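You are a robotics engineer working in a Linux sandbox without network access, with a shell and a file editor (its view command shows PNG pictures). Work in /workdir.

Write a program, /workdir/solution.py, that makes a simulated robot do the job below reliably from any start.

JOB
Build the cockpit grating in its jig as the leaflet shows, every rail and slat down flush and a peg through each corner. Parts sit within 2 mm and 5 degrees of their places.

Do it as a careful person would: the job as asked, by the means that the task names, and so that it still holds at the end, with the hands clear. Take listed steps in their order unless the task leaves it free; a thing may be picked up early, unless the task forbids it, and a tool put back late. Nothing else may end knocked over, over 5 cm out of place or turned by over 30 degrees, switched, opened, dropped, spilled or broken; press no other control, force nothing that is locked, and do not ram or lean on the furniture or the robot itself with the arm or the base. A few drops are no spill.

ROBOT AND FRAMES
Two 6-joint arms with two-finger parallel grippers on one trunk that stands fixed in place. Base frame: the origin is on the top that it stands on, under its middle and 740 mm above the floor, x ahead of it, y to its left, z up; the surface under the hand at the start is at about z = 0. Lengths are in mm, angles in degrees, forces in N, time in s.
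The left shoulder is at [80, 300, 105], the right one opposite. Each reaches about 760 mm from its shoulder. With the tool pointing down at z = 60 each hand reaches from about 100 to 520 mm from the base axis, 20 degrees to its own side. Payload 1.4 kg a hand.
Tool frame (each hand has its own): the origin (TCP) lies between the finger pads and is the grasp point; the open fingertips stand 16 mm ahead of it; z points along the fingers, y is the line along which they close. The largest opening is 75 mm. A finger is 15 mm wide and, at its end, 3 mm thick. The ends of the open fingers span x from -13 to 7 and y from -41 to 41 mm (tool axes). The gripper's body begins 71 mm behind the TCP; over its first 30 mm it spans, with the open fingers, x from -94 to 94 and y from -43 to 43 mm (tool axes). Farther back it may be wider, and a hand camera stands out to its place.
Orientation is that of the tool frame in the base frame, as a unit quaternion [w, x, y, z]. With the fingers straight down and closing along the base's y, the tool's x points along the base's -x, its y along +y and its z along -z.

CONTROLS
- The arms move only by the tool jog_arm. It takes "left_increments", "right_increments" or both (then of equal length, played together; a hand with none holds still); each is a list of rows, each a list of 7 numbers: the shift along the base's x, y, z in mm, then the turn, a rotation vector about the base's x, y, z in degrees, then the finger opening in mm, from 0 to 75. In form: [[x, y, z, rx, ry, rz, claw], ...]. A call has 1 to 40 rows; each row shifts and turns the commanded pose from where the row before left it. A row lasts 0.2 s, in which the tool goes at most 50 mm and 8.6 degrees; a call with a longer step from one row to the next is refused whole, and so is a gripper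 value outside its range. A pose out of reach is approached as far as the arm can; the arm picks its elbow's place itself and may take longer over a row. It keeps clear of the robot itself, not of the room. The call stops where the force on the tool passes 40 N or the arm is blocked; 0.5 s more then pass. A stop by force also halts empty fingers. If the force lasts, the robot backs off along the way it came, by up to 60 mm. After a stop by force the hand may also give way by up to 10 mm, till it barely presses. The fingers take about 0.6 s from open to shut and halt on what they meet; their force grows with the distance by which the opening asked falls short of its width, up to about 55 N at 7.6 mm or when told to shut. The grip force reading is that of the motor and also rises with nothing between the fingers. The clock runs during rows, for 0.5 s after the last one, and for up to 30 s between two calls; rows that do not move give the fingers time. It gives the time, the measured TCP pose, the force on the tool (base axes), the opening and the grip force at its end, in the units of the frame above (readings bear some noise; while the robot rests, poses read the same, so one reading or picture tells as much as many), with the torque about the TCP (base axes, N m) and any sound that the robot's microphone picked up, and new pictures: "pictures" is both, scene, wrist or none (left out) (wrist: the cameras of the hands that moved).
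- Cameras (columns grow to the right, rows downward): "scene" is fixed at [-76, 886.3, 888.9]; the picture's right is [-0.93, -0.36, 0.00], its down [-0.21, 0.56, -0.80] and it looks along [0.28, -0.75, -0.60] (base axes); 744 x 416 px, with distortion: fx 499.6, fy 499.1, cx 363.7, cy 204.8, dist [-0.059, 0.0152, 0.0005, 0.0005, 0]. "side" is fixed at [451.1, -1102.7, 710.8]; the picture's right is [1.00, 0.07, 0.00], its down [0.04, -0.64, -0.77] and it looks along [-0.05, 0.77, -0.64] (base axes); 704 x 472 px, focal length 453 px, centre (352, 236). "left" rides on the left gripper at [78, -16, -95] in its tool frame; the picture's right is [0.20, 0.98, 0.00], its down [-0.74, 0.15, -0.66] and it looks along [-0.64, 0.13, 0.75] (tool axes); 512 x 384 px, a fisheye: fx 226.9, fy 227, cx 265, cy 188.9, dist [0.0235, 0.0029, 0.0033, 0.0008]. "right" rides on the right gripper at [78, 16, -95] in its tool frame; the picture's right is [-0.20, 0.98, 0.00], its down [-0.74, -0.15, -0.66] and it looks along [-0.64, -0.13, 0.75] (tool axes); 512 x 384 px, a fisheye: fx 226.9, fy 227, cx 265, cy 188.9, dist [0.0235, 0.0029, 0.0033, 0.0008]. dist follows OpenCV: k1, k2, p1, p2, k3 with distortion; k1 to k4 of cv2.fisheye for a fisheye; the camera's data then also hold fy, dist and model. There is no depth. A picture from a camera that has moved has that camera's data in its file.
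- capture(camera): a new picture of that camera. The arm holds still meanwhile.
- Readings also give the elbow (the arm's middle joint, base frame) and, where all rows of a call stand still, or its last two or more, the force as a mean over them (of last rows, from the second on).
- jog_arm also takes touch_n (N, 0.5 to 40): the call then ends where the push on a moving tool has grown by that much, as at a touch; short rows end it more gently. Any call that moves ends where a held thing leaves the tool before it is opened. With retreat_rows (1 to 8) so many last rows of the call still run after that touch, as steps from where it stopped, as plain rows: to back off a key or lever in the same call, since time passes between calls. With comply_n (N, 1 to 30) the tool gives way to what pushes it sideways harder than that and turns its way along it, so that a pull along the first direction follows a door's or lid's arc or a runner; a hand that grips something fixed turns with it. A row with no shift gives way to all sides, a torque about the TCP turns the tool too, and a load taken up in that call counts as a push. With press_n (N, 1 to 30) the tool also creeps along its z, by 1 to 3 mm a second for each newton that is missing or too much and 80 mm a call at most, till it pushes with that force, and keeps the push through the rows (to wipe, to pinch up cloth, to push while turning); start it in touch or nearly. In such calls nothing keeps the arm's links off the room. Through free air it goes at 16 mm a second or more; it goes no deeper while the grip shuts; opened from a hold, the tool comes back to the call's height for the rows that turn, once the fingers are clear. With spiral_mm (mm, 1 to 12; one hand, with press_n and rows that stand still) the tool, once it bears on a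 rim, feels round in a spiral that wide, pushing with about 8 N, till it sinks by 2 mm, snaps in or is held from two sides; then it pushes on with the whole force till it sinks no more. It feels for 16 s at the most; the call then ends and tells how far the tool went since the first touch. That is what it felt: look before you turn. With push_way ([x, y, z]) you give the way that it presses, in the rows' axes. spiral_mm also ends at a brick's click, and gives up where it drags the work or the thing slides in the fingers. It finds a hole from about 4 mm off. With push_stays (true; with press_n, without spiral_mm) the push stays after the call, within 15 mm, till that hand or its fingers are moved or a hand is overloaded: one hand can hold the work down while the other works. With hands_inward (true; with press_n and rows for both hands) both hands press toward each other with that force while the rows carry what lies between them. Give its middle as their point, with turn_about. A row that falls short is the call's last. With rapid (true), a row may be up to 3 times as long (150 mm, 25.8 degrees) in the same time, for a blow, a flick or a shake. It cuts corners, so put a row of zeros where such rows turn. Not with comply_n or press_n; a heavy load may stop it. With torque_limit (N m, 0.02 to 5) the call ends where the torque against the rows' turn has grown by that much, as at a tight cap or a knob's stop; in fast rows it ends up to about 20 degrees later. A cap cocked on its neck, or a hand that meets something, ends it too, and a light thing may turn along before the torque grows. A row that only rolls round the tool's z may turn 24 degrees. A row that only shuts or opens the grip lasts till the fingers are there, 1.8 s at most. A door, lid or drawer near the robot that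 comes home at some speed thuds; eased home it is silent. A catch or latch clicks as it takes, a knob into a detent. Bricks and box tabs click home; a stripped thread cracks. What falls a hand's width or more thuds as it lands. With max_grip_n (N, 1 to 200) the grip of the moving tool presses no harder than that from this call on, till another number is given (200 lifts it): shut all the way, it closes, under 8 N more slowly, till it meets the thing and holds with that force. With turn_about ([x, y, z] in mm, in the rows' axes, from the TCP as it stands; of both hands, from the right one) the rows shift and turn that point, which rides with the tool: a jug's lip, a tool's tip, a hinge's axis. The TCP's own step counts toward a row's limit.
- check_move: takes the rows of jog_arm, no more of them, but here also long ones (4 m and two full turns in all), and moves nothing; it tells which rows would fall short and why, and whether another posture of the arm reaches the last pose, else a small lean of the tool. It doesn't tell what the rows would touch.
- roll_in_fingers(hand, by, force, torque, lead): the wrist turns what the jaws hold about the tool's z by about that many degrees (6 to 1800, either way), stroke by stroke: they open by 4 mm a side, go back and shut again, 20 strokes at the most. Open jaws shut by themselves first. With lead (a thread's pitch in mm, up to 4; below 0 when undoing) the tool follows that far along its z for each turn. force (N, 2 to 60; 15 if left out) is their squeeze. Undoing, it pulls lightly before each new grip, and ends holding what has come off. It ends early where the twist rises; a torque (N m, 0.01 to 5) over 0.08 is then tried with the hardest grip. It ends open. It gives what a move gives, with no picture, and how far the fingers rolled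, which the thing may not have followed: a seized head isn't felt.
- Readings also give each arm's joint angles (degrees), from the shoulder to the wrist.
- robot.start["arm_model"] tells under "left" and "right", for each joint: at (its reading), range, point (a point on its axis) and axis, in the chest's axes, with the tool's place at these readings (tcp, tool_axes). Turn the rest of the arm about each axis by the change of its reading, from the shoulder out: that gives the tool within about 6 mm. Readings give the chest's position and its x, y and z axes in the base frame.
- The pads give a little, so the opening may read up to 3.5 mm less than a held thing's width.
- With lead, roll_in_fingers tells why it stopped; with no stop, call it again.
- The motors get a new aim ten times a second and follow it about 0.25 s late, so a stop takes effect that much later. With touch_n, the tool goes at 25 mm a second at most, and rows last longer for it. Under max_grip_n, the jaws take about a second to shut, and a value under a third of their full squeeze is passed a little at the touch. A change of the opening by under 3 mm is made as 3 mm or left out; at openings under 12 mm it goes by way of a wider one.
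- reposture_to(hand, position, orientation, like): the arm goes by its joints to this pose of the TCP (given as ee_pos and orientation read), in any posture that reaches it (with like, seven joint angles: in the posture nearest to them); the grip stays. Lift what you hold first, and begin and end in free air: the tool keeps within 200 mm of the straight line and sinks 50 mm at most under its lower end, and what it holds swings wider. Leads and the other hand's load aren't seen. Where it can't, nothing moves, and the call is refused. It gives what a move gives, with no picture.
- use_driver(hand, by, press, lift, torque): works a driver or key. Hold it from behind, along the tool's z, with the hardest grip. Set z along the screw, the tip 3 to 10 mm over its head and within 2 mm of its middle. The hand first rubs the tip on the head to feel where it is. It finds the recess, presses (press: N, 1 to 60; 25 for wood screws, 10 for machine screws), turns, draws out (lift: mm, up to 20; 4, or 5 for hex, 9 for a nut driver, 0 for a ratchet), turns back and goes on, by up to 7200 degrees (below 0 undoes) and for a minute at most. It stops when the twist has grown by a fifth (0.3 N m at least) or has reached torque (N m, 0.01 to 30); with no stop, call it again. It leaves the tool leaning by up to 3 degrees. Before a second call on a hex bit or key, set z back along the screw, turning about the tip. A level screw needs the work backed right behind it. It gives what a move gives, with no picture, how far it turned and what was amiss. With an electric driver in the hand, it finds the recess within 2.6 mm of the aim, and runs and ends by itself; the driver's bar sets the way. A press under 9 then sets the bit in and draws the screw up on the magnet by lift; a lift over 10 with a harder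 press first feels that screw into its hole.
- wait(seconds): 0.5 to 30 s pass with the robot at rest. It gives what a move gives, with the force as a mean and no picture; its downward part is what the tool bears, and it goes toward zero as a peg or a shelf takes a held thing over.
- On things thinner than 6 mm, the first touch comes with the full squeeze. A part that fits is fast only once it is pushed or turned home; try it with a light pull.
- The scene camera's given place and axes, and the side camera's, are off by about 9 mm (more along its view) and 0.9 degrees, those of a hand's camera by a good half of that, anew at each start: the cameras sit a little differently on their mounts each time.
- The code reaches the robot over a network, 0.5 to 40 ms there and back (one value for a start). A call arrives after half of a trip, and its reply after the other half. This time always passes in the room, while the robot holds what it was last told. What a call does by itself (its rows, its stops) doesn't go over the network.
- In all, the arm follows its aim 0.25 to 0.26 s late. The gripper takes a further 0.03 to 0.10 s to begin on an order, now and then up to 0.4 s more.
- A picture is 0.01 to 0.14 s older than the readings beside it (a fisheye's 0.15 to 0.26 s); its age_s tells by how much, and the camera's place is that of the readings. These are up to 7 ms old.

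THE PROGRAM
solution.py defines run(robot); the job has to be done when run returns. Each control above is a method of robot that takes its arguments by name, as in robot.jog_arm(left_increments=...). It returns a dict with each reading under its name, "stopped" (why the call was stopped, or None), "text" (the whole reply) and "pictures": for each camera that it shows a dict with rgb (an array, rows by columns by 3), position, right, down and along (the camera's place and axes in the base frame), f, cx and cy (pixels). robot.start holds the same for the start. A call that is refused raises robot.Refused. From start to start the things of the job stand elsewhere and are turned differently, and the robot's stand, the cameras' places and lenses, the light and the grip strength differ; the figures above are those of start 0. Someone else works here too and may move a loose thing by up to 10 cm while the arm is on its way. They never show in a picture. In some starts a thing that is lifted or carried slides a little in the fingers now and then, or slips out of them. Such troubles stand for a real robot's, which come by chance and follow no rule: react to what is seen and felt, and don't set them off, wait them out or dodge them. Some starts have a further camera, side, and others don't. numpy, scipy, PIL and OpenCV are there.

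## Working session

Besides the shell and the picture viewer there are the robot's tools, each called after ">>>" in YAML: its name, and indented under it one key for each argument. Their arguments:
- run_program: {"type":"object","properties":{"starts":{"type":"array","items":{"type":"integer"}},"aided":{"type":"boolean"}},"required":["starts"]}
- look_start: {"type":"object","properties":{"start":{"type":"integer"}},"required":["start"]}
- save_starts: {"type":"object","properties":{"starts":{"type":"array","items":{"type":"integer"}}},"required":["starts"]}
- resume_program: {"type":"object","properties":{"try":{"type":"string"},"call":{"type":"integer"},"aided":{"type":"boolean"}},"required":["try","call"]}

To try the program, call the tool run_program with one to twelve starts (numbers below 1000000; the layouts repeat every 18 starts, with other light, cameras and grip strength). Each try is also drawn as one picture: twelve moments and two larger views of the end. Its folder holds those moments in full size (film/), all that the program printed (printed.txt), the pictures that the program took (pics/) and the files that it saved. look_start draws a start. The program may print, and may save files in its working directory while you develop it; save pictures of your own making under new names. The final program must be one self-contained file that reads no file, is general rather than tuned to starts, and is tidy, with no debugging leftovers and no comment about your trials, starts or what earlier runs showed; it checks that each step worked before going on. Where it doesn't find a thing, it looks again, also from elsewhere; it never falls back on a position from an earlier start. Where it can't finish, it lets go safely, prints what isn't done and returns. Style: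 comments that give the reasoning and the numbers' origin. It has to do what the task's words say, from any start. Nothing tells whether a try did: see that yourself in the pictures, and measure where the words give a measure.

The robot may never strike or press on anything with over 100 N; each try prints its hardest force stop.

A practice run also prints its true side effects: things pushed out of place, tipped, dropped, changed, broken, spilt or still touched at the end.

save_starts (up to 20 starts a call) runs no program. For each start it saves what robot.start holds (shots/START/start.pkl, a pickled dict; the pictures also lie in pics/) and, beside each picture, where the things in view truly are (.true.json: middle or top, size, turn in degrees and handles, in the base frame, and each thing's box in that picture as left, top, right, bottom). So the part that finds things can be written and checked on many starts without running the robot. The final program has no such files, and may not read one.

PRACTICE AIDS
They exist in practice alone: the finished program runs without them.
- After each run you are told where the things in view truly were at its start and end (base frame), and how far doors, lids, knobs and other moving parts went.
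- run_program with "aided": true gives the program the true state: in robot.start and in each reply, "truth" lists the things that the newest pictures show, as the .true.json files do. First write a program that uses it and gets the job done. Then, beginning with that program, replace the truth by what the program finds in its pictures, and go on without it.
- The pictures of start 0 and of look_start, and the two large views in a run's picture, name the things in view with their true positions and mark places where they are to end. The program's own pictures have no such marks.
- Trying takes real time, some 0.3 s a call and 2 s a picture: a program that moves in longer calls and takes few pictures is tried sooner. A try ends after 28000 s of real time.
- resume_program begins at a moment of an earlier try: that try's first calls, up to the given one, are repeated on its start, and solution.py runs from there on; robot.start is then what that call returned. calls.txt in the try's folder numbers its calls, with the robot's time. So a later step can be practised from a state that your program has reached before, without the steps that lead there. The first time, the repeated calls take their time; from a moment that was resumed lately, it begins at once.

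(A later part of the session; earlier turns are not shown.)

```bash
cd /workdir && cat dev/t69.py && cat dev/t68.py && cat src/45_search.py
```

```text
"""find_fallen on real drops: t69.py [OLD] part/of | indices"""
exec(open('/workdir/dev/t55.py').read())
C=pickle.load(open('/workdir/dev/fallen.pkl','rb'));A=sys.argv[1:]
if A[0]=='OLD': A=A[1:];_s=open('/tmp/src_run036/45_search.py').read();exec(_s[_s.index('def mark_new'):])
LOG=[];_c=confirm
def confirm(scene,views,thing,doubt): s=_c(scene,views,thing,doubt);LOG.append(s);return s
def prepared(c):
    s,vs=case(c);s.P=s.P.astype(float)+1e-9*np.eye(len(s.P));s.P=(s.P+s.P.T)/2
    for v in vs: s.observe(v)
    return s,vs
if __name__=='__main__' and 't69' in sys.argv[0]:
  for i in list(range(len(C)))[int(A[0].split('/')[0])::int(A[0].split('/')[1])] if '/' in A[0] else map(int,A):
    c=C[i];s,vs=prepared(c);n=len(s.things);LOG.clear();t=time.time();find_fallen(s,vs);f=s.things[-1];tr=c['truth']
    res='%s h%d up%d'%(nm(f) if 'nm' in globals() else f.centre.round().astype(int).tolist(),heading(f.T)/DEG,np.arccos(f.T[2,2])/DEG) if len(s.things)>n else 'NONE'
    print(i,c['run'][1:3]+'_'+c['run'][9:],c['ns'][0],res,'%.2f@%d'%(max(LOG),np.argmax(LOG)//4) if LOG else '',('z%d yaw%d tilt%d '%(tr[0][2],tr[1],tr[2])+('d%d'%np.linalg.norm(f.centre-tr[0]) if len(s.things)>n else str(tr[0][:2]))) if tr else '','%ds'%(time.time()-t),flush=True)
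"""collect the inspections after bar drops -> dev/fallen.pkl (args: run patterns)"""
exec(open('/workdir/dev/rl.py').read())
import re
F='/workdir/dev/fallen.pkl';cases=pickle.load(open(F,'rb')) if os.path.exists(F) else [];have={(c['run'],c['ns'][0]) for c in cases}
for run in sorted(f[14:] for p in sys.argv[1:] for f in glob.glob('/workdir/runs/%s_*'%p)):
    L=open('/workdir/runs/%s/out.txt'%run).read().split('\n');alln=looks(run)
    for i,l in enumerate(L[:-3]):
        if 'MISHAP' in l and 'slipped out' in l and re.search('LOST (lr|sr|lb|cs)',L[i+1]):
            k=next((k for k in range(i,len(L)) if 'INSPECT' in L[k]),None);ns=[]
            for m in L[k+1:] if k else []:
                if 'LOST' in m: continue
                if not m.strip().startswith('look'): break
                ns.append(int(m.split()[1]))
            if len(ns)<3 or (run,ns[0]) in have: continue
            j,d=job('/workdir/runs/%s/look_%d.pkl'%(run,ns[-1]));s=j.scene;views=[]
            for n in ns:
                jj,dd,a,v=replay(run,n);v=View(picture(run,n,a.hand),s.calibrations[a.hand],a.q,a.way,a.opening);s.observe(v,tries=2);views.append(v)
            tr=[];M=d['truth'] and to_true(j,d['truth'])
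            if M is not None:
                for n in [n for n in alln if n>ns[0]][:3]:
                    for t in pickle.load(open('/workdir/runs/%s/look_%d.pkl'%(run,n),'rb'))['truth']:
                        c=apply(inverse(M),np.array(t['centre'],float))
                        if t['name'] in BARS and s.absent(t['name']) and all(np.linalg.norm(k.centre-c)>14 for k in s.of_kind(t['name'])): tr=[c.round(),t['yaw'],t['tilt']]
            cases.append(dict(run=run,ns=ns,truth=tr,P=s.P.astype(np.float32),bench=s.bench,things=[(t.kind,t.T,t.seat) for t in s.things],cal={h:c.values for h,c in s.calibrations.items()},
                views=[(picture(run,n,v.calibration.hand),v.calibration.hand,v.q,v.way,v.opening,v.T,v.palette) for n,v in zip(ns,views)]))
pickle.dump(cases,open(F,'wb'));print(len(cases))
# ---------------------------------------------------------------- finding things

class Chart:
    """A grid over all of the bench that the arms can reach."""
    LOW, HIGH = np.array([-250.0, -1150]), np.array([1000.0, 1150])

    def __init__(self, cell):
        self.cell, self.size = cell, tuple(((self.HIGH - self.LOW) / cell).astype(int))

    def xy(self):
        return self.LOW + self.cell * np.moveaxis(np.indices(self.size), 0, -1)

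    def index(self, points):
        cells = np.nan_to_num((points[..., :2] - self.LOW) / self.cell + 0.5).astype(int)
        return cells[..., 0].clip(0, self.size[0] - 1), cells[..., 1].clip(0, self.size[1] - 1)

    def fill(self, image, points, value):
        """Set the cells under the convex hull of these points."""
        corners = ((points[:, :2] - self.LOW) / self.cell * 16)[:, ::-1].round().astype(np.int32)
        return cv2.fillConvexPoly(image, cv2.convexHull(corners), float(value), shift=4)

    def outline(self, points):
        return self.fill(np.zeros(self.size, np.uint8), points, 1) > 0

    def grow(self, image, by):
        size = 2 * round(by / self.cell) + 1
        disc = cv2.getStructuringElement(cv2.MORPH_ELLIPSE, (size, size))
        return cv2.dilate(image.astype(np.float32), disc).astype(image.dtype)

    def paint(self, views, stuff, heights, screens=()):
        """For each cell how much it looks like this stuff at all of these heights; 0.5 where unseen.

        What stands upright covers its cell at each height, whereas its slanted image beside the cell
        doesn't. Near views from above count most. Screens are tall things that hide the bench.
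        """
        total, weights = np.zeros(self.size), np.zeros(self.size)
        for view in views:
            near = np.nonzero(np.hypot(*np.moveaxis(self.xy - view.eye[:2], -1, 0)) < 1.9 * view.eye[2])
            value, weight = 1.0, 1.0
            for z in heights:
                points = np.c_[self.xy[near], np.broadcast_to(z, self.size)[near]]
                pixels = view.project(points)
                value = np.minimum(value, look_up(view.stuff[stuff], pixels) / 255)
                weight = weight * ramp(view.margin(pixels), 2, 6)
            distance = np.linalg.norm(points - view.eye, axis=1)
            if screens:
                weight *= cast(screens, view.eye, (points - view.eye) / distance[:, None])[2] < 0
            weight *= (view.eye[2] / distance) ** 3 * (350 / distance) ** 2
            total[near] += weight * value
            weights[near] += weight
        return (total + 0.5e-3) / (weights + 1e-3)

    def match(self, layers, centres, template, angles):
        """Lay a template on each centre at each angle; the best score (0 to 1) of each, and its pose.

        A template's rows are x, y, layer and weight, which is negative where the layer is to be empty.
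        """
        cells = np.flatnonzero(centres)
        weights = (template[:, 3] / np.abs(template[:, 3]).sum()).astype(np.float32)
        flat = np.array(layers, np.float32).ravel() - 0.5
        scores = np.zeros((len(angles), len(cells)))
        for row, angle in zip(scores, angles):
            steps = (template[:, :2] @ rot_z(angle)[:2, :2].T / self.cell).round()
            offsets = (steps @ [self.size[1], 1] + template[:, 2] * centres.size).astype(int)
            row += 0.5 + flat.take(cells[:, None] + offsets, mode="clip") @ weights
        places = np.c_[self.xy.reshape(-1, 2)[cells], 0 * cells]
        return scores.max(0), pose(rot_z(angles[scores.argmax(0)]), places)


def group(xs, ys, weight, layer=0):
    """Rows of a template that share this weight."""
    points = np.array(list(itertools.product(xs, ys)), float)
    return np.c_[points, np.tile([layer, weight / len(points)], (len(points), 1))]


def oblong(length, width, gap):
    """The template of an oblong whose edges are tested `gap` inside and outside."""
    x, y, both = length / 2, width / 2, np.array([-1, 1])
    along, across = np.linspace(gap - x, x - gap, 14), np.linspace(gap - y, y - gap, 3)
    return np.concatenate([group(along, across, 0.3), group(along, both * (y + gap), -0.3),
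                           *(group(both * (x + k * gap), across, -np.sign(k) * 0.1) for k in (-2.5, -1, 1, 2.5))])


def disc(radius):
    ring = Dowel.ring(np.arange(8) * np.pi / 4)[:, :2]
    return np.concatenate([np.c_[ring * radius * share, np.tile([0, weight], (8, 1))]
                           for share, weight in ((0, 0.5), (0.45, 1), (1.7, -1.2))])


def sight_jig(view):
    """How well one view shows the jig's board, and where it seems to lie."""
    chart = Chart(8.0)
    board = chart.paint([view], IS_PALE, [BOARD_TOP])
    centres = cv2.blur(board, (15, 15)) > 0.6
    if not centres.any():
        return 0.0, None
    scores, poses = chart.match([board], centres, oblong(*2 * SHAPES[JIG].hi[:2], 16), np.arange(-90, 90, 3) * DEG)
    return scores.max(), poses[scores.argmax()]


def align_jig(view, T):
    """Tilt and shift the jig till its board covers the pale pixels, by breeding from the best draws.

    An uncalibrated camera is some degrees off, too far for the edges to be told from their neighbours'.
    """
    v, u = (k * 5 for k in np.nonzero(view.free[::5, ::5] > 3))
    rays = view.rays(np.c_[u, v])

    def inside(poses, rays):
        """How far within the board's outline each ray meets its plane."""
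        eye, rays = apply(inverse(poses), view.eye)[..., None, :], rays @ poses[..., :3, :3]
        at = eye + rays * (BOARD_TOP - eye[..., 2:]) / np.minimum(rays[..., 2:], -1e-3)
        return (SHAPES[JIG].hi[:2] - np.abs(at[..., :2])).min(-1)

    near = np.abs(inside(T, rays)) < 60
    pale = view.stuff[IS_PALE][v[near], u[near]] / 255 - 0.4
    rng = np.random.default_rng(0)
    scale = spread(5, [20, 20, 25])
    mean, covariance = np.zeros(6), np.diag(scale ** 2)
    for _ in range(14):
        draws = rng.multivariate_normal(mean, covariance, 300)
        poses = T @ pose(rot_x(draws[:, 0]) @ rot_y(draws[:, 1]) @ rot_z(draws[:, 2]), draws[:, 3:])
        best = np.argsort(((draws / scale) ** 2).sum(1) - ramp(inside(poses, rays[near]), -5, 5) @ pale)[:45]
        covariance = (draws[best] - mean).T @ (draws[best] - mean) / len(best)
        mean = draws[best].mean(0)
    return poses[best[0]]


ON_THE_BENCH = spread([0.03, 0.03, 2.5], [3, 3, 0.1])
# The pictures bear out 0.7 to 1 of the edges of a thing that is there, and up to 0.45 of one that isn't.
SURE = 0.55


def calibrate_on_jig(scene, views):
    """Find the jig and, from it, the arms' errors. Returns the hands for which that worked."""
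    fits, hands = [], set()
    for view in views:
        score, T = sight_jig(view)
        if score > 0.66:
            trial = Thing(JIG, align_jig(view, T))
            share = confirm(scene, [view], trial, spread(1.5, [4, 4, 10]))
            if share > SURE:
                fits.append((score + share, view, trial.T))
    for merit, view, T in sorted(fits, key=lambda fit: -fit[0]):
        # A fit that is a quarter turn off can have a merit of 1.45, so such fits must agree with a better one.
        if not scene.jig and merit > 1.5:
            scene.add(Thing(JIG, pose(rot_z(heading(T)), T[:3, 3] * [1, 1, 0])), ON_THE_BENCH * [1, 1, 10, 30, 30, 1])
        jig = scene.jig
        if not jig or abs(T[:3, 0] @ jig.T[:3, 0]) < np.cos(12 * DEG):
            continue
        seen = inverse(view.T) @ T @ pose(rot_z(np.pi * (T[:3, 0] @ jig.T[:3, 0] < 0)))
        for _ in range(2):
            view.reset()
            scene.place_roughly(view, jig, view.T @ seen, spread(2.0, 8.0))
        if scene.observe(view, tries=2) and view.agreement(jig)[0] > SURE:
            hands.add(view.calibration.hand)
    return hands


def confirm(scene, views, thing, doubt):
    """Fit a supposed thing to the views that show it best; the share of its edges that they bear out."""
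    covariance, matched, count = np.diag(doubt ** 2), 0.0, 0
    others = [other for other in scene.things if other.kind != JIG or thing.kind != JIG]
    for view in sorted(views, key=lambda view: -view.sight_of(thing))[:3]:
        T = view.T
        edges = view.best_fit([thing], block_diag(np.diag(spread(0.1, 0.7) ** 2), covariance), [*others, thing])
        view.T = T
        if edges:
            covariance = edges.covariance[6:, 6:]
            share, n = edges.agreement(thing)
            matched, count = matched + share * n, count + n
    return matched / (count + 5)


def find_leaflet(scene, views):
    """The card leans back, so its template has a row of points on each of several levels."""
    chart, levels = Chart(8.0), np.array([12, 60, 110, 160])
    ground = np.maximum(chart.paint(views, IS_BENCH, [0]), chart.grow(chart.outline(scene.jig.corners), 8))
    layers = [chart.paint(views, IS_PAPER, [z]) for z in levels] + [ground]
    half, back = SHAPES[LEAFLET].hi[1], levels * LEAFLET_LEAN[0, 2] / LEAFLET_LEAN[2, 2]
    along, beside = np.linspace(15 - half, half - 15, 12), np.array([-20 - half, 20 + half])
    template = np.concatenate([group([x], ys, weight, k) for k, x in enumerate(back)
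                               for ys, weight in ((along, 1), (beside, -0.7))]
                              + [group([-12], along, 1, len(levels)), group([12], along, -1, len(levels))])
    centres = (layers[0] > 0.5) & chart.grow(layers[-1] > 0.6, 30)
    if centres.any():
        scores, poses = chart.match(layers, centres, template, np.arange(0, 360, 3) * DEG)
        if scores.max() > 0.66:
            # The template is least sure of the card's place along its length.
            trials = [Thing(LEAFLET, poses[scores.argmax()] @ shift(y=y) @ LEAFLET_LEAN) for y in (0, 20, -20)]
            shares = [confirm(scene, views, trial, spread([0.3, 0.3, 2], [8, 10, 1])) for trial in trials]
            scene.add(trials[np.argmax(shares)], spread(0.4, [3, 3, 1]))


def find_bench(scene, views):
    """The outline of the blue patch round the jig. The benches next to it hold wooden things too."""
    chart = Chart(8.0)
    blue = (chart.paint(views, IS_BENCH, [0], scene.of_kind(LEAFLET)) > 0.7) | chart.outline(scene.jig.corners)
    blue = ~chart.grow(~blue, 8)
    _, labels, stats, _ = cv2.connectedComponentsWithStats(blue.astype(np.uint8))
    largest = labels == 1 + stats[1:, cv2.CC_STAT_AREA].argmax()
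    scene.bench = cv2.convexHull(chart.xy[largest].astype(np.float32))[:, 0]


def hole_is_dark(views, rack, x):
    """An empty hole shows under half of the brightness of the wood beside it, a peg in it more."""
    points, trial = apply(rack.T, np.array([[x, 0, 20], [x - 14, 0, 20], [x + 14, 0, 20]])), Thing(PEG, rack.T @ shift(x))
    ratios, weights = [0.0], [0.05]
    for view in views:
        hole, *beside = look_up(view.rgb[..., 1], view.project(points)).astype(float)
        ratios.append(min(1, hole / max(*beside, 1)))
        weights.append(view.sight_of(trial) ** 3 * (view.margin(view.project(points)).min() > 3))
    return np.average(ratios, weights=weights) < 0.55


def find_parts(scene, views):
    """Look for the things of the kit that are absent, in what the known ones leave unexplained.

    Returns up to eight places where something wooden seems to be that couldn't be made out, the likeliest last.
    """
    chart, screens, unclear = Chart(2.5), scene.of_kind(LEAFLET), []
    board, bench = chart.outline(scene.jig.corners), chart.outline(scene.bench)
    stops = np.any([chart.outline(apply(scene.jig.T, box_corners(lo, hi)))
                    for lo, hi in zip(SHAPES[JIG].los[1:], SHAPES[JIG].his[1:])], axis=0)

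    def candidates(postures, heights, stuffs, least):
        """Score, kind, size, place and the resting poses of that size, for all that matches a template.

        `stuffs` is what tells the thing from the bench, from the board and, if it may lie on one, from a bar.
        """
        surface, ground = np.float32(board), np.float32(BOARD_TOP * board)
        for bar in scene.of_kind(*BARS) if stuffs[2:] else ():
            chart.fill(surface, bar.corners, 2)
            chart.fill(ground, bar.corners, bar.corners[:, 2].max())
        layer = np.choose(surface.astype(int), [chart.paint(views, stuff, [ground + z for z in heights], screens) for stuff in stuffs])
        known = np.any([stops, ~bench] + [chart.outline(thing.corners) for thing in scene.things if thing.kind != JIG], axis=0)
        known = chart.grow(known, 3) & (surface < 2)
        layer[known] = np.minimum(layer[known], 0.4)
        centres = (layer > 0.55) & ~known
        for kind, rests in postures.items() if centres.any() else ():
            sizes = [tuple(np.ptp(Thing(kind, T).corners, axis=0)[:2].round()) for T in rests]
            for size in set(sizes):
                template = oblong(*size, 4.0 if size[1] > 15 else 3.0) if size[0] > size[1] else disc(size[0] / 2)
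                scores, poses = chart.match([layer], centres, template, np.arange(0, 180, 2.5) * DEG)
                poses[:, 2, 3] = ground[centres]
                options = [T for T, own in zip(rests, sizes) if own == size]
                yield from ((score, kind, size, T, options) for score, T in zip(scores, poses) if score > least)

    def search(found, near, lead, doubt):
        found = sorted(found, key=lambda entry: -entry[0])
        while found:
            # All kinds and postures near the best match that it doesn't lead by much are its rivals.
            best, kind, _, T, options = found[0]
            patch, rivals = chart.grow(chart.outline(Thing(kind, T @ options[0]).corners), near), {}
            here = [patch[chart.index(entry[3][:3, 3])] for entry in found]
            for score, kind, size, T, options in itertools.compress(found, here):
                if score > best - lead:
                    rivals.setdefault((kind, size), [Thing(kind, T @ rest) for rest in options])
            trials = sum(rivals.values(), [])
            shares = [confirm(scene, views, trial, doubt) + 0.04 * (trial.T[2, 2] > 0.9) for trial in trials]
            winner, sure = trials[np.argmax(shares)], max(shares) > SURE
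            if sure:
                scene.add(winner, ON_THE_BENCH)
            else:
                unclear.append((max(shares), winner.centre))
            found = [entry for entry, inside in zip(found, here)
                     if scene.absent(entry[1]) and not (inside and (sure or entry[1:3] in rivals))]

    flat = {kind: resting_poses(kind) for kind in (*BARS, RACK) if scene.absent(kind)}
    if flat:
        search(candidates(flat, (5, 15), (IS_WOOD, IS_TEAK), 0.75), 5, 0.05, ON_THE_BENCH)
    for rack, x in itertools.product(scene.of_kind(RACK), RACK_HOLES):
        peg = Thing(PEG, rack.T @ shift(x, 0, RACK_FLOOR))
        if scene.absent(PEG) and all(other.distance(peg.centre[None]) > 3 for other in scene.of_kind(PEG)):
            if not hole_is_dark(views, rack, x):
                scene.add(peg, ON_THE_BENCH)
    if scene.absent(PEG):
        standing, lying = resting_poses(PEG)
        search([*candidates({PEG: [standing]}, (7, 17, 27), (IS_WOOD, IS_TEAK, IS_PALE), 0.68),
                *candidates({PEG: [lying]}, (6,), (IS_PALE, IS_STREAK, IS_PALE), 0.78)], 12, 1, ON_THE_BENCH * [1, 1, 4, 2, 2, 1])
    places = [place for _, place in sorted(unclear, key=lambda entry: entry[0])]
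    return [place for place in places if min(thing.distance(place[None]) for thing in scene.things) > 5][-8:]


def mark_new_teak(scene, view):
    """How much each pixel speaks for a bar that isn't known.

    Teak that no known thing accounts for does, and any other colour speaks against it. On known
    teak it goes by the known things' edges, which a bar that lies on top would hide.
    """
    v, u = np.indices(view.hidden.shape)[:, ::2, ::2]
    materials = cast(scene.things, view.eye, view.rays(np.c_[u.ravel(), v.ravel()]))[1] // len(SHADES)
    known = np.isin(materials, (TEAK, RED)).reshape(u.shape).astype(np.uint8)
    known = cv2.resize(cv2.dilate(known, np.ones((3, 3), np.uint8)), view.hidden.shape[::-1])
    marks = np.zeros((2, *known.shape))
    if view.edges:
        u, v = view.edges.uv[view.edges.telling].round().astype(int).T
        marks[(view.edges.weight[view.edges.telling] > 0.15).astype(int), v, u] = 1
    hidden, shown = (cv2.GaussianBlur(image, (0, 0), 2.5) for image in marks)
    belief = 1 - known / 2 + (hidden - shown) / (hidden + shown + 0.02) / 2
    view.stuff[IS_NEW] = np.minimum(view.stuff[IS_TEAK], 255 * belief).astype(np.uint8)


def lowered(room, places, half_length):
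    """The poses in which level bars at these places come to bear on something on both sides of their middle."""
    along = np.linspace(8, half_length - 10, 8)
    left, right = (room.coarse[room.COARSE.index(apply(places, np.outer(along, [sign, 0, 0])))] for sign in (-1, 1))
    slopes = ((right[:, None] - left[..., None]) / (along + along[:, None])).reshape(len(places), -1)
    heights = np.repeat(left, len(along), 1) + slopes * np.repeat(along, len(along))
    bearing = np.arange(len(places)), heights.argmax(1)
    return shift(z=heights[bearing]) @ places @ pose(rot_y(-np.arctan(slopes[bearing])))


def likely_rests(scene, evidence, level, kind):
    """Bars of this kind, with each face up, in the six places that the evidence on each level speaks for most."""
    room, chart, half = Room(scene), Room.COARSE, SHAPES[kind].hi[0]
    # Its middle is among the places with the most evidence within half its length.
    near = cv2.GaussianBlur(np.maximum(evidence, 0).mean(0), (0, 0), half / 2 / chart.cell)
    middles = chart.xy.reshape(-1, 2)[np.argsort(-near.ravel())[:2000]]
    core = np.array(list(itertools.product(np.linspace(3 - half, half - 3, 20), (-7, 7), (4, 16))))
    poses, scores = [], []
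    for angle in np.arange(0, 180, 3) * DEG:
        flat = pose(rot_z(angle), np.c_[middles, np.zeros(len(middles))])
        # The generous map also lifts a bar that only lies close beside something.
        poses.append(np.r_[flat, lowered(room, flat, half)])
        points = apply(poses[-1], core)
        levels = (points[..., 2] / level).round().astype(int).clip(0, len(evidence) - 1)
        scores.append(evidence[(levels, *chart.index(points))].mean(1))
    poses, scores = np.concatenate(poses), np.concatenate(scores)
    ends = apply(poses, np.array([[-half, 0, 0], [half, 0, 0]]))
    for _ in range(6):
        best = scores.argmax()
        if scores[best] > 0.02:
            yield from (Thing(kind, poses[best] @ rest) for rest in resting_poses(kind))
        scores[np.linalg.norm(ends - ends[best], axis=2).max(1) < 16] = 0


def find_fallen(scene, views):
    """Look for a bar that was dropped, and so may lie across other things."""
    chart, level = Room.COARSE, 5
    for view in views:
        mark_new_teak(scene, view)
    evidence = np.array([chart.paint(views, IS_NEW, [z], scene.of_kind(LEAFLET)) for z in range(0, 80, level)]) - 0.5
    evidence[-1] = evidence[:, ~chart.outline(scene.bench)] = -0.5
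    trials = [trial for kind in filter(scene.absent, BARS) for trial in likely_rests(scene, evidence, level, kind)]
    shares = [confirm(scene, views, trial, spread([3, 3, 2.5], 3.5)) for trial in trials]
    # Among so many trials, a wrong one can borrow more of its neighbours' edges.
    if trials and max(shares) > SURE + 0.1:
        scene.add(trials[np.argmax(shares)], spread(1.0, 1.5))
```

```bash
cd /workdir && cat src/70_job.py
```

```text
# ---------------------------------------------------------------- the job

HOVER = 55.0                       # over a grip or a seat: the highest thing, a seated peg, stands 46 mm high
OUTWARD = {"left": 1, "right": -1}


def parked(hand):
    """Folded and turned away from the other arm's work."""
    return np.array([80 * OUTWARD[hand], -10, 10, -10, 0, 0]) * DEG


class Job:
    """Does one step at a time, always the one that the scene as last seen calls for."""

    def __init__(self, robot):
        self.robot, self.scene = robot, Scene()
        self.arms = {hand: Arm(robot, self.scene.calibrations[hand]) for hand in HANDS}
        self.planner = Planner(self.scene)
        # Places where something went missing or couldn't be made out.
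        self.leads = []
        # The trip under way, and the tool pose at which its part was taken.
        self.trip, self.origin = None, None
        self.active, self.goal = None, None
        self.surveys, self.setbacks, self.setbacks_checked = 0, 0, 0
        # Whether a part that is missing was dropped, whether the bench was surveyed since it went missing,
        # and whether the grating was checked since it was last touched.
        self.dropped, self.searched, self.checked = False, False, True
        self.proud = []
        self.finger_pictures = {hand: [robot.start["pictures"][hand]["rgb"]] for hand in HANDS}

    # ------------------------------------------------------------ moving

    def rise(self, arm):
        """Go straight up till fingers and load are above all that stands on the bench."""
        points = apply(arm.hold, arm.load.thing.box) if arm.load else TIP[None]
        height = HOVER + 5 - apply(arm.tool, points)[:, 2].min()
        if height > 8:
            start = arm.tool
            arm.follow([arm.joints(arm.raised(start, share * height)) for share in (0.2, 0.4, 0.7, 1)], 14)

    def travel(self, arm, goal, claw=None):
        if self.active not in (None, arm):
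            self.park(self.active)
        self.active, self.goal = arm, arm.calibration.tool(goal)
        self.rise(arm)
        arm.drift = np.eye(4)
        opening = arm.opening if claw is None else max(claw, arm.opening)
        arm.follow(Room(self.scene).route(arm, goal, opening / 2, self.planner.rng), claw=claw)

    def hover(self, arm, tool, claw=None):
        """Go to a little above a tool pose."""
        try:
            self.travel(arm, arm.calibration.joints(arm.raised(tool, HOVER)), claw)
        finally:
            self.goal = tool

    def park(self, arm):
        self.travel(arm, parked(arm.hand))
        self.active = None

    # ------------------------------------------------------------ looking

    def look(self, arm, slack=1.0, tries=1):
        """Learn from a picture. Parts that should be plain to see but aren't are given up, to be sought anew."""
        view = arm.view()
        if not (self.scene.observe(view, arm.load, tries, slack) or self.scene.observe(view, arm.load, 4, 3 * slack)):
            view.reset()
        arm.drift = view.T @ inverse(arm.calibration.camera(arm.q, arm.way))
        for thing in self.scene.of_kind(*SEATS):
            if thing.seat is None and view.lacks(thing):
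                self.lose(thing)
        return view

    def lose(self, thing):
        if thing in self.scene.things:
            self.scene.remove(thing)
        self.leads.append(thing.centre)
        self.searched = False

    def look_round(self, place, count, tries=1):
        """Views of a place from one side after another."""
        for hand, q in self.planner.viewpoints(place, count):
            self.travel(self.arms[hand], q, claw=0)
            yield self.look(self.arms[hand], tries=tries)

    def look_before_acting(self, arm):
        self.look(arm)
        if self.leads:
            raise Mishap("something has been moved")

    def learn_fingers(self, arm):
        """Tie the camera to the fingers, once pictures against different backgrounds show both tips."""
        pictures = self.finger_pictures[arm.hand]
        arm.grip(75)
        view = arm.view()
        pictures.append(view.rgb)
        tips = find_fingertips(pictures, view.lens, arm.calibration.mount(), arm.opening) if len(pictures) > 2 else None
        if tips is not None:
            self.scene.learn_mount(arm.hand, view.lens, tips, arm.opening)
            del self.finger_pictures[arm.hand]

    def sweep(self, arm):
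        """Eight pictures straight down from 350 mm, round the arm's base; each survey takes them from other places."""
        views, out, offset = [], OUTWARD[arm.hand], (0, -15, 15)[self.surveys % 3]
        for side, turn in ((1, 85), (1, 40), (1, -5), (1, -50), (-1, -45), (-1, 0), (-1, 45), (-1, 90)):
            q = np.array([(turn + offset) * out, 10, -8, -6, 36 * side * out, -90 * side * out]) * DEG
            if self.scene.bench is None:
                arm.follow([q])
            else:
                self.travel(arm, q)
            if arm.hand in self.finger_pictures and len(views) >= 2:
                self.learn_fingers(arm)
            # Shut fingers hide far less.
            if arm.claw:
                arm.grip(0)
            views.append(arm.view())
        return views

    def first_survey(self):
        """Before anything is known, the arms move only high above the bench."""
        scene, views, pending = self.scene, [], list(self.arms.values())
        for arm in pending:
            arm.follow([np.r_[arm.q[0], np.array([10, -8, -6]) * DEG, arm.q[4:]], parked(arm.hand)])
        # An arm whose pictures don't show the jig well takes others.
        while pending and self.surveys < 3:
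            known = len(views)
            for arm in pending:
                views += self.sweep(arm)
                arm.follow([parked(arm.hand)])
            self.surveys += 1
            for view in views[known:]:
                view.reset()
            calibrated = calibrate_on_jig(scene, views[known:])
            pending = [arm for arm in pending if arm.hand not in calibrated]
        if scene.jig:
            for view in sorted(views, key=lambda view: -view.sight_of(scene.jig)):
                scene.observe(view, tries=2)
            for view in views:
                view.reset()
            find_leaflet(scene, views)
            find_bench(scene, views)
            self.leads = find_parts(scene, views)
            # Each part, seen from several sides, improves the calibration far from the jig.
            for view in views:
                scene.observe(view)

    def survey(self):
        views = [view for arm in self.arms.values() for view in self.sweep(arm)]
        self.surveys, self.searched = self.surveys + 1, True
        for view in views:
            self.scene.observe(view, tries=2)
        if self.scene.absent(LEAFLET):
            find_leaflet(self.scene, views)
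        self.leads = find_parts(self.scene, views)

    def inspect(self, place):
        """Look for absent parts round a place."""
        views = []
        for view in self.look_round(place * [1, 1, 0], 3):
            views.append(view)
            if len(views) == 2 and not self.dropped:
                find_parts(self.scene, views)
                if not any(map(self.scene.absent, SEATS)):
                    return
        # The search for flat parts would mistake a bar that lies on others, so it comes second.
        if self.dropped and any(map(self.scene.absent, BARS)):
            find_fallen(self.scene, views)
        find_parts(self.scene, views)

    # ------------------------------------------------------------ handling

    def fetch(self, trip):
        arm, thing = self.arms[trip.hand], trip.thing

        def goal():
            return thing.T @ trip.turn @ trip.grip

        def opening():
            costs, gaps = Room(self.scene, thing).rate(arm.hand, goal()[None], trip.width)
            if not np.isfinite(costs[0]):
                raise Mishap("there is less room for the hand than it seemed")
            return trip.width + 2 * gaps[0]

        self.hover(arm, goal(), opening())
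        # It may have been nudged since it was last seen.
        self.scene.loosen(thing, ON_THE_BENCH / 2)
        self.look_before_acting(arm)
        arm.glide(arm.raised(goal(), 26), 15, within=3)
        self.look_before_acting(arm)
        claw = opening()
        if claw != arm.claw:
            arm.grip(claw)
        # The fingers' gap is what the hand may be off by as it passes the part's top.
        arm.glide(arm.raised(goal(), 20), 8, within=(claw - trip.width) / 5)
        arm.glide(goal(), 7, within=2, corrections=2)
        if arm.miss(goal()) > 5:
            raise Mishap("the fingers were held up")
        arm.grip(0)
        # The pads give by up to 3.5 mm.
        if not -4 < arm.opening - trip.width < 3:
            arm.grip(claw)
            self.lose(thing)
            raise Mishap("the grip missed")
        # The squeeze has centred the part and squared it with the pads.
        planned = inverse(trip.grip)
        twist = twist_between(planned, inverse(arm.tool) @ thing.T @ trip.turn, TIP) * [0, 1, 0, 1, 0, 1]
        self.scene.remove(thing)
        self.trip, self.origin = trip, arm.tool
        arm.load = Load(thing, arm.calibration.mount(), motion(twist, TIP) @ planned, trip.width)
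        self.rise(arm)
        self.look(arm)

    def deliver(self, arm):
        """Take the load to its seat or a step nearer; failing that to any free spot, crooked as it may be held."""
        planner, trip = self.planner, self.trip._replace(shun=(*self.leads, *self.trip.shun))
        choice = planner.destination(arm, trip, 2 if trip.seats else 8)
        if not choice:
            places, values, _ = planner.onward(Room(self.scene), arm.load.thing.kind, 900, False)
            seats = len(planner.open_seats(arm.load.thing.kind))
            trip = trip._replace(places=places[seats:], values=np.minimum(values[seats:], 50), seats=[])
            choice = (planner.destination(arm, trip, 8)
                      or planner.destination(arm, trip._replace(lean=trip.lean @ trip.grip @ arm.hold), 15))
        if not choice:
            self.put_back(arm)
        elif choice.seat is None:
            self.set_down(arm, choice.place, choice.gap)
        else:
            self.put_in(arm, *choice)

    def put_back(self, arm):
        self.planner.failures.append((arm.hand, self.origin))
        self.set_down(arm, self.origin @ arm.hold, 4)

    def bring(self, arm, place):
        self.hover(arm, place @ inverse(arm.hold))
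        self.look(arm)

    def let_go(self, arm, gap, T, doubt):
        """Open the fingers on a part that then rests about at T, and look at it from above."""
        thing, width = arm.load.thing, arm.load.width
        arm.load, thing.T = None, T
        self.scene.add(thing, doubt)
        if abs(arm.tool[2, 1]) < 0.5:
            arm.relax()
            arm.grip(width + 2 * gap)
        else:
            # One finger lies under the part, and would tip it back if it rose. So the hand bears
            # down, opens a little and is drawn back level, while the upper finger tips the part on.
            start, end = arm.tool, shift(*-35 * unit(arm.tool[:2, 2])) @ arm.tool
            arm.work([(start, apply(start, TIP), (0, 0, -3), 3)])
            arm.grip(width + 2.5)
            arm.work([(end, apply(end, TIP), (0, 0, -2), 9)])
        self.rise(arm)
        return self.look(arm)

    def set_down(self, arm, place, gap):
        known, thing = len(self.leads), arm.load.thing
        self.bring(arm, place)
        if len(self.leads) > known:
            raise Mishap("something has been moved")
        tool = place @ inverse(arm.hold)
        arm.glide(arm.raised(tool, 8), 14, within=3)
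        arm.work([(shift(z=-1) @ tool, apply(tool, TIP), (0, 0, force), 3) for force in (0, -1.5)])
        self.let_go(arm, gap, shift(*((arm.tool @ arm.hold)[:2, 3] - place[:2, 3])) @ place, ON_THE_BENCH)
        # What was let go at a slant has fallen some way or other.
        if 0.001 < abs(place[2, 2]) < 0.999 and thing in self.scene.things:
            self.lose(thing)

    # ------------------------------------------------------------ seating

    def misfit(self, thing, number):
        """By how much a part's corners, or the ends of a peg's axis, are off their places in a seat."""
        points = thing.box * [0, 0, 1] if thing.kind == PEG else thing.box
        seats = SEATS[thing.kind][number] @ GRIPS[thing.kind].turns
        offsets = apply(inverse(self.scene.jig.T) @ thing.T, points) - apply(seats, points)
        return offsets[np.abs(offsets).sum((1, 2)).argmin()]

    def mirrors(self, arm, place):
        """The signs with which there is room for the fitting, those first that suit the grip and the arm's reach."""
        kind, grip = arm.load.thing.kind, inverse(arm.hold)
        costs = self.planner.fitting(Room(self.scene), arm.hand, kind, place[None], grip)[0]
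        # With the low end on the grip's side, the press has less leverage to pivot the part in the fingers.
        costs += [across < 0 if kind == PEG else along * apply(grip, TIP)[0] > 0 for along, across in MIRRORS[kind]]
        return [MIRRORS[kind][k] for k in np.argsort(costs, kind="stable") if np.isfinite(costs[k])]

    @staticmethod
    def run_steps(arm, place, steps):
        arm.work([(place @ offset @ inverse(arm.hold), (place @ offset)[:3, 3], place[:3, :3] @ force, rows)
                  for offset, force, rows in steps])

    def work_in(self, arm, place, mirror):
        steps, thing = fitting_steps(arm.load.thing.kind, *mirror), arm.load.thing
        # The tilted part's low corner hangs below its middle.
        touch = steps[0][0]
        dip = -(thing.box @ touch[:3, :3].T)[:, 2].min()
        arm.glide(arm.raised(place @ touch @ inverse(arm.hold), dip + 10), 12, within=2.5)
        self.look(arm)
        if mirror not in self.mirrors(arm, place):
            return
        arm.glide(arm.raised(place @ touch @ inverse(arm.hold), dip + 3), 6, within=1.3)
        self.run_steps(arm, place, [(touch, np.zeros(3), 3), *steps])

        def on_lower_rail():
            return thing.kind == PEG and 5 < (inverse(place) @ arm.tool @ arm.hold)[2, 3] < HALF + 5

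        if on_lower_rail():
            # Turning by two fifths of a circle, each sweep crosses the hole.
            for k in range(10):
                self.run_steps(arm, place, as_steps(pry(k * 0.8 * np.pi)))
                if not on_lower_rail():
                    break
            self.run_steps(arm, place, steps[-1:])

    def put_in(self, arm, place, gap, number):
        thing, seat = arm.load.thing, inverse(self.scene.jig.T) @ place
        seat[2, 3] += BOARD_TOP - apply(seat, thing.box)[:, 2].min()
        self.bring(arm, self.scene.jig.T @ seat)
        self.checked = False
        for mirror in (self.mirrors(arm, self.scene.jig.T @ seat) * 3)[:3]:
            self.work_in(arm, self.scene.jig.T @ seat, mirror)
            # Under strain the joints' play puts the hand some millimetres off its readings.
            self.look(arm, slack=6)
            # A bar with one end on an edge has its middle at least 3.2 mm up. The fingertips
            # may meet the rail before a peg is quite down.
            x, y, z = self.misfit(thing, number).mean(0)
            if np.hypot(x, y) < 9 and z < (6.5 if thing.kind == PEG else 2.6):
                view = self.let_go(arm, gap, self.scene.jig.T @ seat, spread(0.7, [1, 1, 2]))
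                if not self.accept(thing, number, [view]):
                    self.review({thing: number})
                return
            arm.relax()
            arm.drift = np.eye(4)
            self.rise(arm)
        # It is to be set down and gripped afresh.
        self.trip.values[:len(self.trip.seats)] = np.inf
        self.setbacks += 0.5
        raise Mishap("the part doesn't go in")

    def accept(self, thing, number, views):
        """Count a part as seated if it is seen flush; the jig's play is then all that it can be off by."""
        offsets = self.misfit(thing, number)
        shares, counts = np.array([view.agreement(thing) for view in views]).reshape(-1, 2).T
        seen = thing in self.scene.things and shares @ counts / (counts.sum() + 3) > 0.4
        if not (seen and np.abs(offsets[:, :2]).max() < 3 and offsets[:, 2].max() < 1.8):
            return False
        seats = self.scene.jig.T @ SEATS[thing.kind][number] @ GRIPS[thing.kind].turns
        thing.T, thing.seat = seats[np.abs((seats - thing.T) * [50, 50, 50, 1]).sum((1, 2)).argmin()], number
        self.scene.tie(thing, self.scene.jig, spread([0.05, 0.05, 0.15], [0.3, 0.3, 0.1]))
        return True

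    def review(self, seats):
        """Measure these parts in their seats afresh and press home what stands proud. Returns those that still do."""
        for pressing in (False, True, True):
            for thing, number in seats.items():
                if pressing:
                    self.press(thing, number)
                if thing in self.scene.things:
                    self.scene.loosen(thing, spread([0.7, 0.7, 0.2], [0.4, 0.4, 2.5]))
            middle = np.mean([thing.centre for thing in seats], axis=0)
            views = list(self.look_round(middle, 2 + (len(seats) > 4), tries=3))
            seats = {thing: number for thing, number in seats.items()
                     if not self.accept(thing, number, views) and thing in self.scene.things}
            if not seats:
                break
        return list(seats)

    def press(self, thing, number):
        """Press on a peg, or on the full wood near a bar's higher end, with the shut fingers."""
        offsets = self.misfit(thing, number)
        if np.abs(offsets[:, :2]).max() > 5 or offsets[:, 2].max() < 1:
            return
        tops = np.array([[0, 0, 0], [0, 0, PEG_LENGTH]] if thing.kind == PEG
                        else [[x * 1.5 * PITCH, 10 - thing.shape.hi[1], BAR_HEIGHT] for x in (-1, 1)])
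        top = max(apply(thing.T, tops), key=lambda point: point[2])
        for hand in sorted(HANDS, key=lambda hand: np.linalg.norm(top - ARM_BASE[hand])):
            tools = self.planner.hook_poses(Room(self.scene), hand, top[None] + [0, 0, 5])
            if tools is not None:
                arm = self.arms[hand]
                self.hover(arm, tools[0], claw=0)
                self.look(arm)
                arm.glide(tools[0], 10, within=1.5)
                arm.work([(shift(z=-5) @ tools[0], top, (0, 0, force), 4) for force in (0, -12, -12, 0)])
                return

    def check_grating(self):
        """Work on one part can lift another. What stays up is taken out again, unless later parts lie on it."""
        seated = [thing for thing in self.scene.things if thing.seat is not None]
        self.proud = self.review({thing: thing.seat for thing in seated}) if seated else []
        self.checked = True
        for thing in self.proud:
            if thing.kind == max((other.kind for other in seated), key=list(SEATS).index):
                thing.seat = None

    # ------------------------------------------------------------ the whole

    def swing(self, push):
        """Hook a part with the shut fingers and draw it to where it can be gripped."""
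        arm, thing = self.arms[push.hand], push.thing
        self.hover(arm, thing.T @ push.tools[0], claw=0)
        self.look_before_acting(arm)
        arm.glide(arm.raised(thing.T @ push.tools[0], 22), 12, within=3)
        self.look_before_acting(arm)
        tools = thing.T @ push.tools
        arm.glide(arm.raised(tools[0], 5), 7, within=2.5)
        thing.T = push.end
        self.lose(thing)
        # Pressing harder than 2 N rolls the bar over.
        arm.work([(T, apply(T, TIP), (0, 0, -1.0), 4) for T in tools])
        arm.glide(arm.raised(blend(tools[-1], tools[-2], 0.5), 12), 8)

    def unseated(self, *kinds):
        return [thing for thing in self.scene.of_kind(*kinds) if thing.seat is None]

    def plans(self, kind):
        """Ways to bring one part of this kind nearer to its seat, the plainest first; None for those that fail."""
        planner, things = self.planner, self.unseated(kind)
        # What lies loose on the jig or across other parts is in the way of all else.
        for thing in filter(self.scene.in_the_way, self.unseated(*SEATS)):
            yield planner.trip([thing], seating=thing.kind == kind) or planner.righting([thing])
        if things:
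            yield planner.trip(things) or planner.righting(things)
            yield planner.trip(things, 12 * DEG, seating=False) or planner.righting(things, 12 * DEG)
            # A standing peg would be knocked over by a push, so that is the very last resort.
            yield planner.push([thing for thing in things if kind != PEG or abs(thing.T[2, 2]) < 0.7])
            yield planner.clearing(things)
            yield planner.trip(things, 22 * DEG, seating=False) or planner.push(things)

    def advance(self, kind):
        plan = next(filter(None, self.plans(kind)), None)
        if isinstance(plan, Trip):
            self.fetch(plan)
        elif plan:
            self.swing(plan)
        else:
            # No way is left: the parts may be other than they seemed.
            self.setbacks += 1
            for thing in self.unseated(kind):
                self.lose(thing)
            self.searched = False

    def step(self):
        """Do what is next. False when all is done or nothing more can be."""
        absent = any(map(self.scene.absent, SEATS))
        kind = next(filter(self.planner.open_seats, SEATS), None)
        self.dropped &= absent
        if not self.scene.jig:
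            self.first_survey()
            return bool(self.scene.jig)
        if self.active and self.active.load:
            self.deliver(self.active)
        elif self.leads:
            place = self.leads.pop()
            if absent:
                self.inspect(place)
        elif self.setbacks > 6:
            return False
        elif absent and not self.searched:
            self.survey()
        elif not self.checked and (not kind or self.setbacks > self.setbacks_checked):
            self.setbacks_checked = self.setbacks
            self.check_grating()
        elif kind:
            self.advance(kind)
        else:
            return False
        return True

    def recover(self):
        """After a mishap: note a dropped part, back off from a stop, and keep the next plan from repeating the move."""
        arm = self.active
        if arm and arm.load and arm.opening < arm.load.width - 5:
            arm.load.thing.T = arm.tool @ arm.hold
            self.lose(arm.load.thing)
            arm.load, self.dropped = None, True
        elif arm and not self.leads:
            self.planner.failures.append((arm.hand, self.goal))
        if arm:
            with contextlib.suppress(Mishap):
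                arm.back_off()

    def attempt(self, action, *arguments):
        try:
            return action(*arguments)
        except (Mishap, self.robot.Refused):
            self.recover()
            return True

    def run(self):
        # The job takes about 50 steps when nothing goes wrong.
        for _ in range(200):
            if not self.attempt(self.step):
                break
        for _ in range(4):
            if self.active:
                self.attempt(self.put_back if self.active.load else self.park, self.active)
        left = [f"{len(self.planner.open_seats(kind))} x {kind} to fit" for kind in SEATS if self.planner.open_seats(kind)]
        left += [f"a {thing.kind} isn't seen to be flush" for thing in self.proud if thing.seat is not None]
        print("Not done: " + ", ".join(left) if left else "The grating is built.")


def run(robot):
    Job(robot).run()
```

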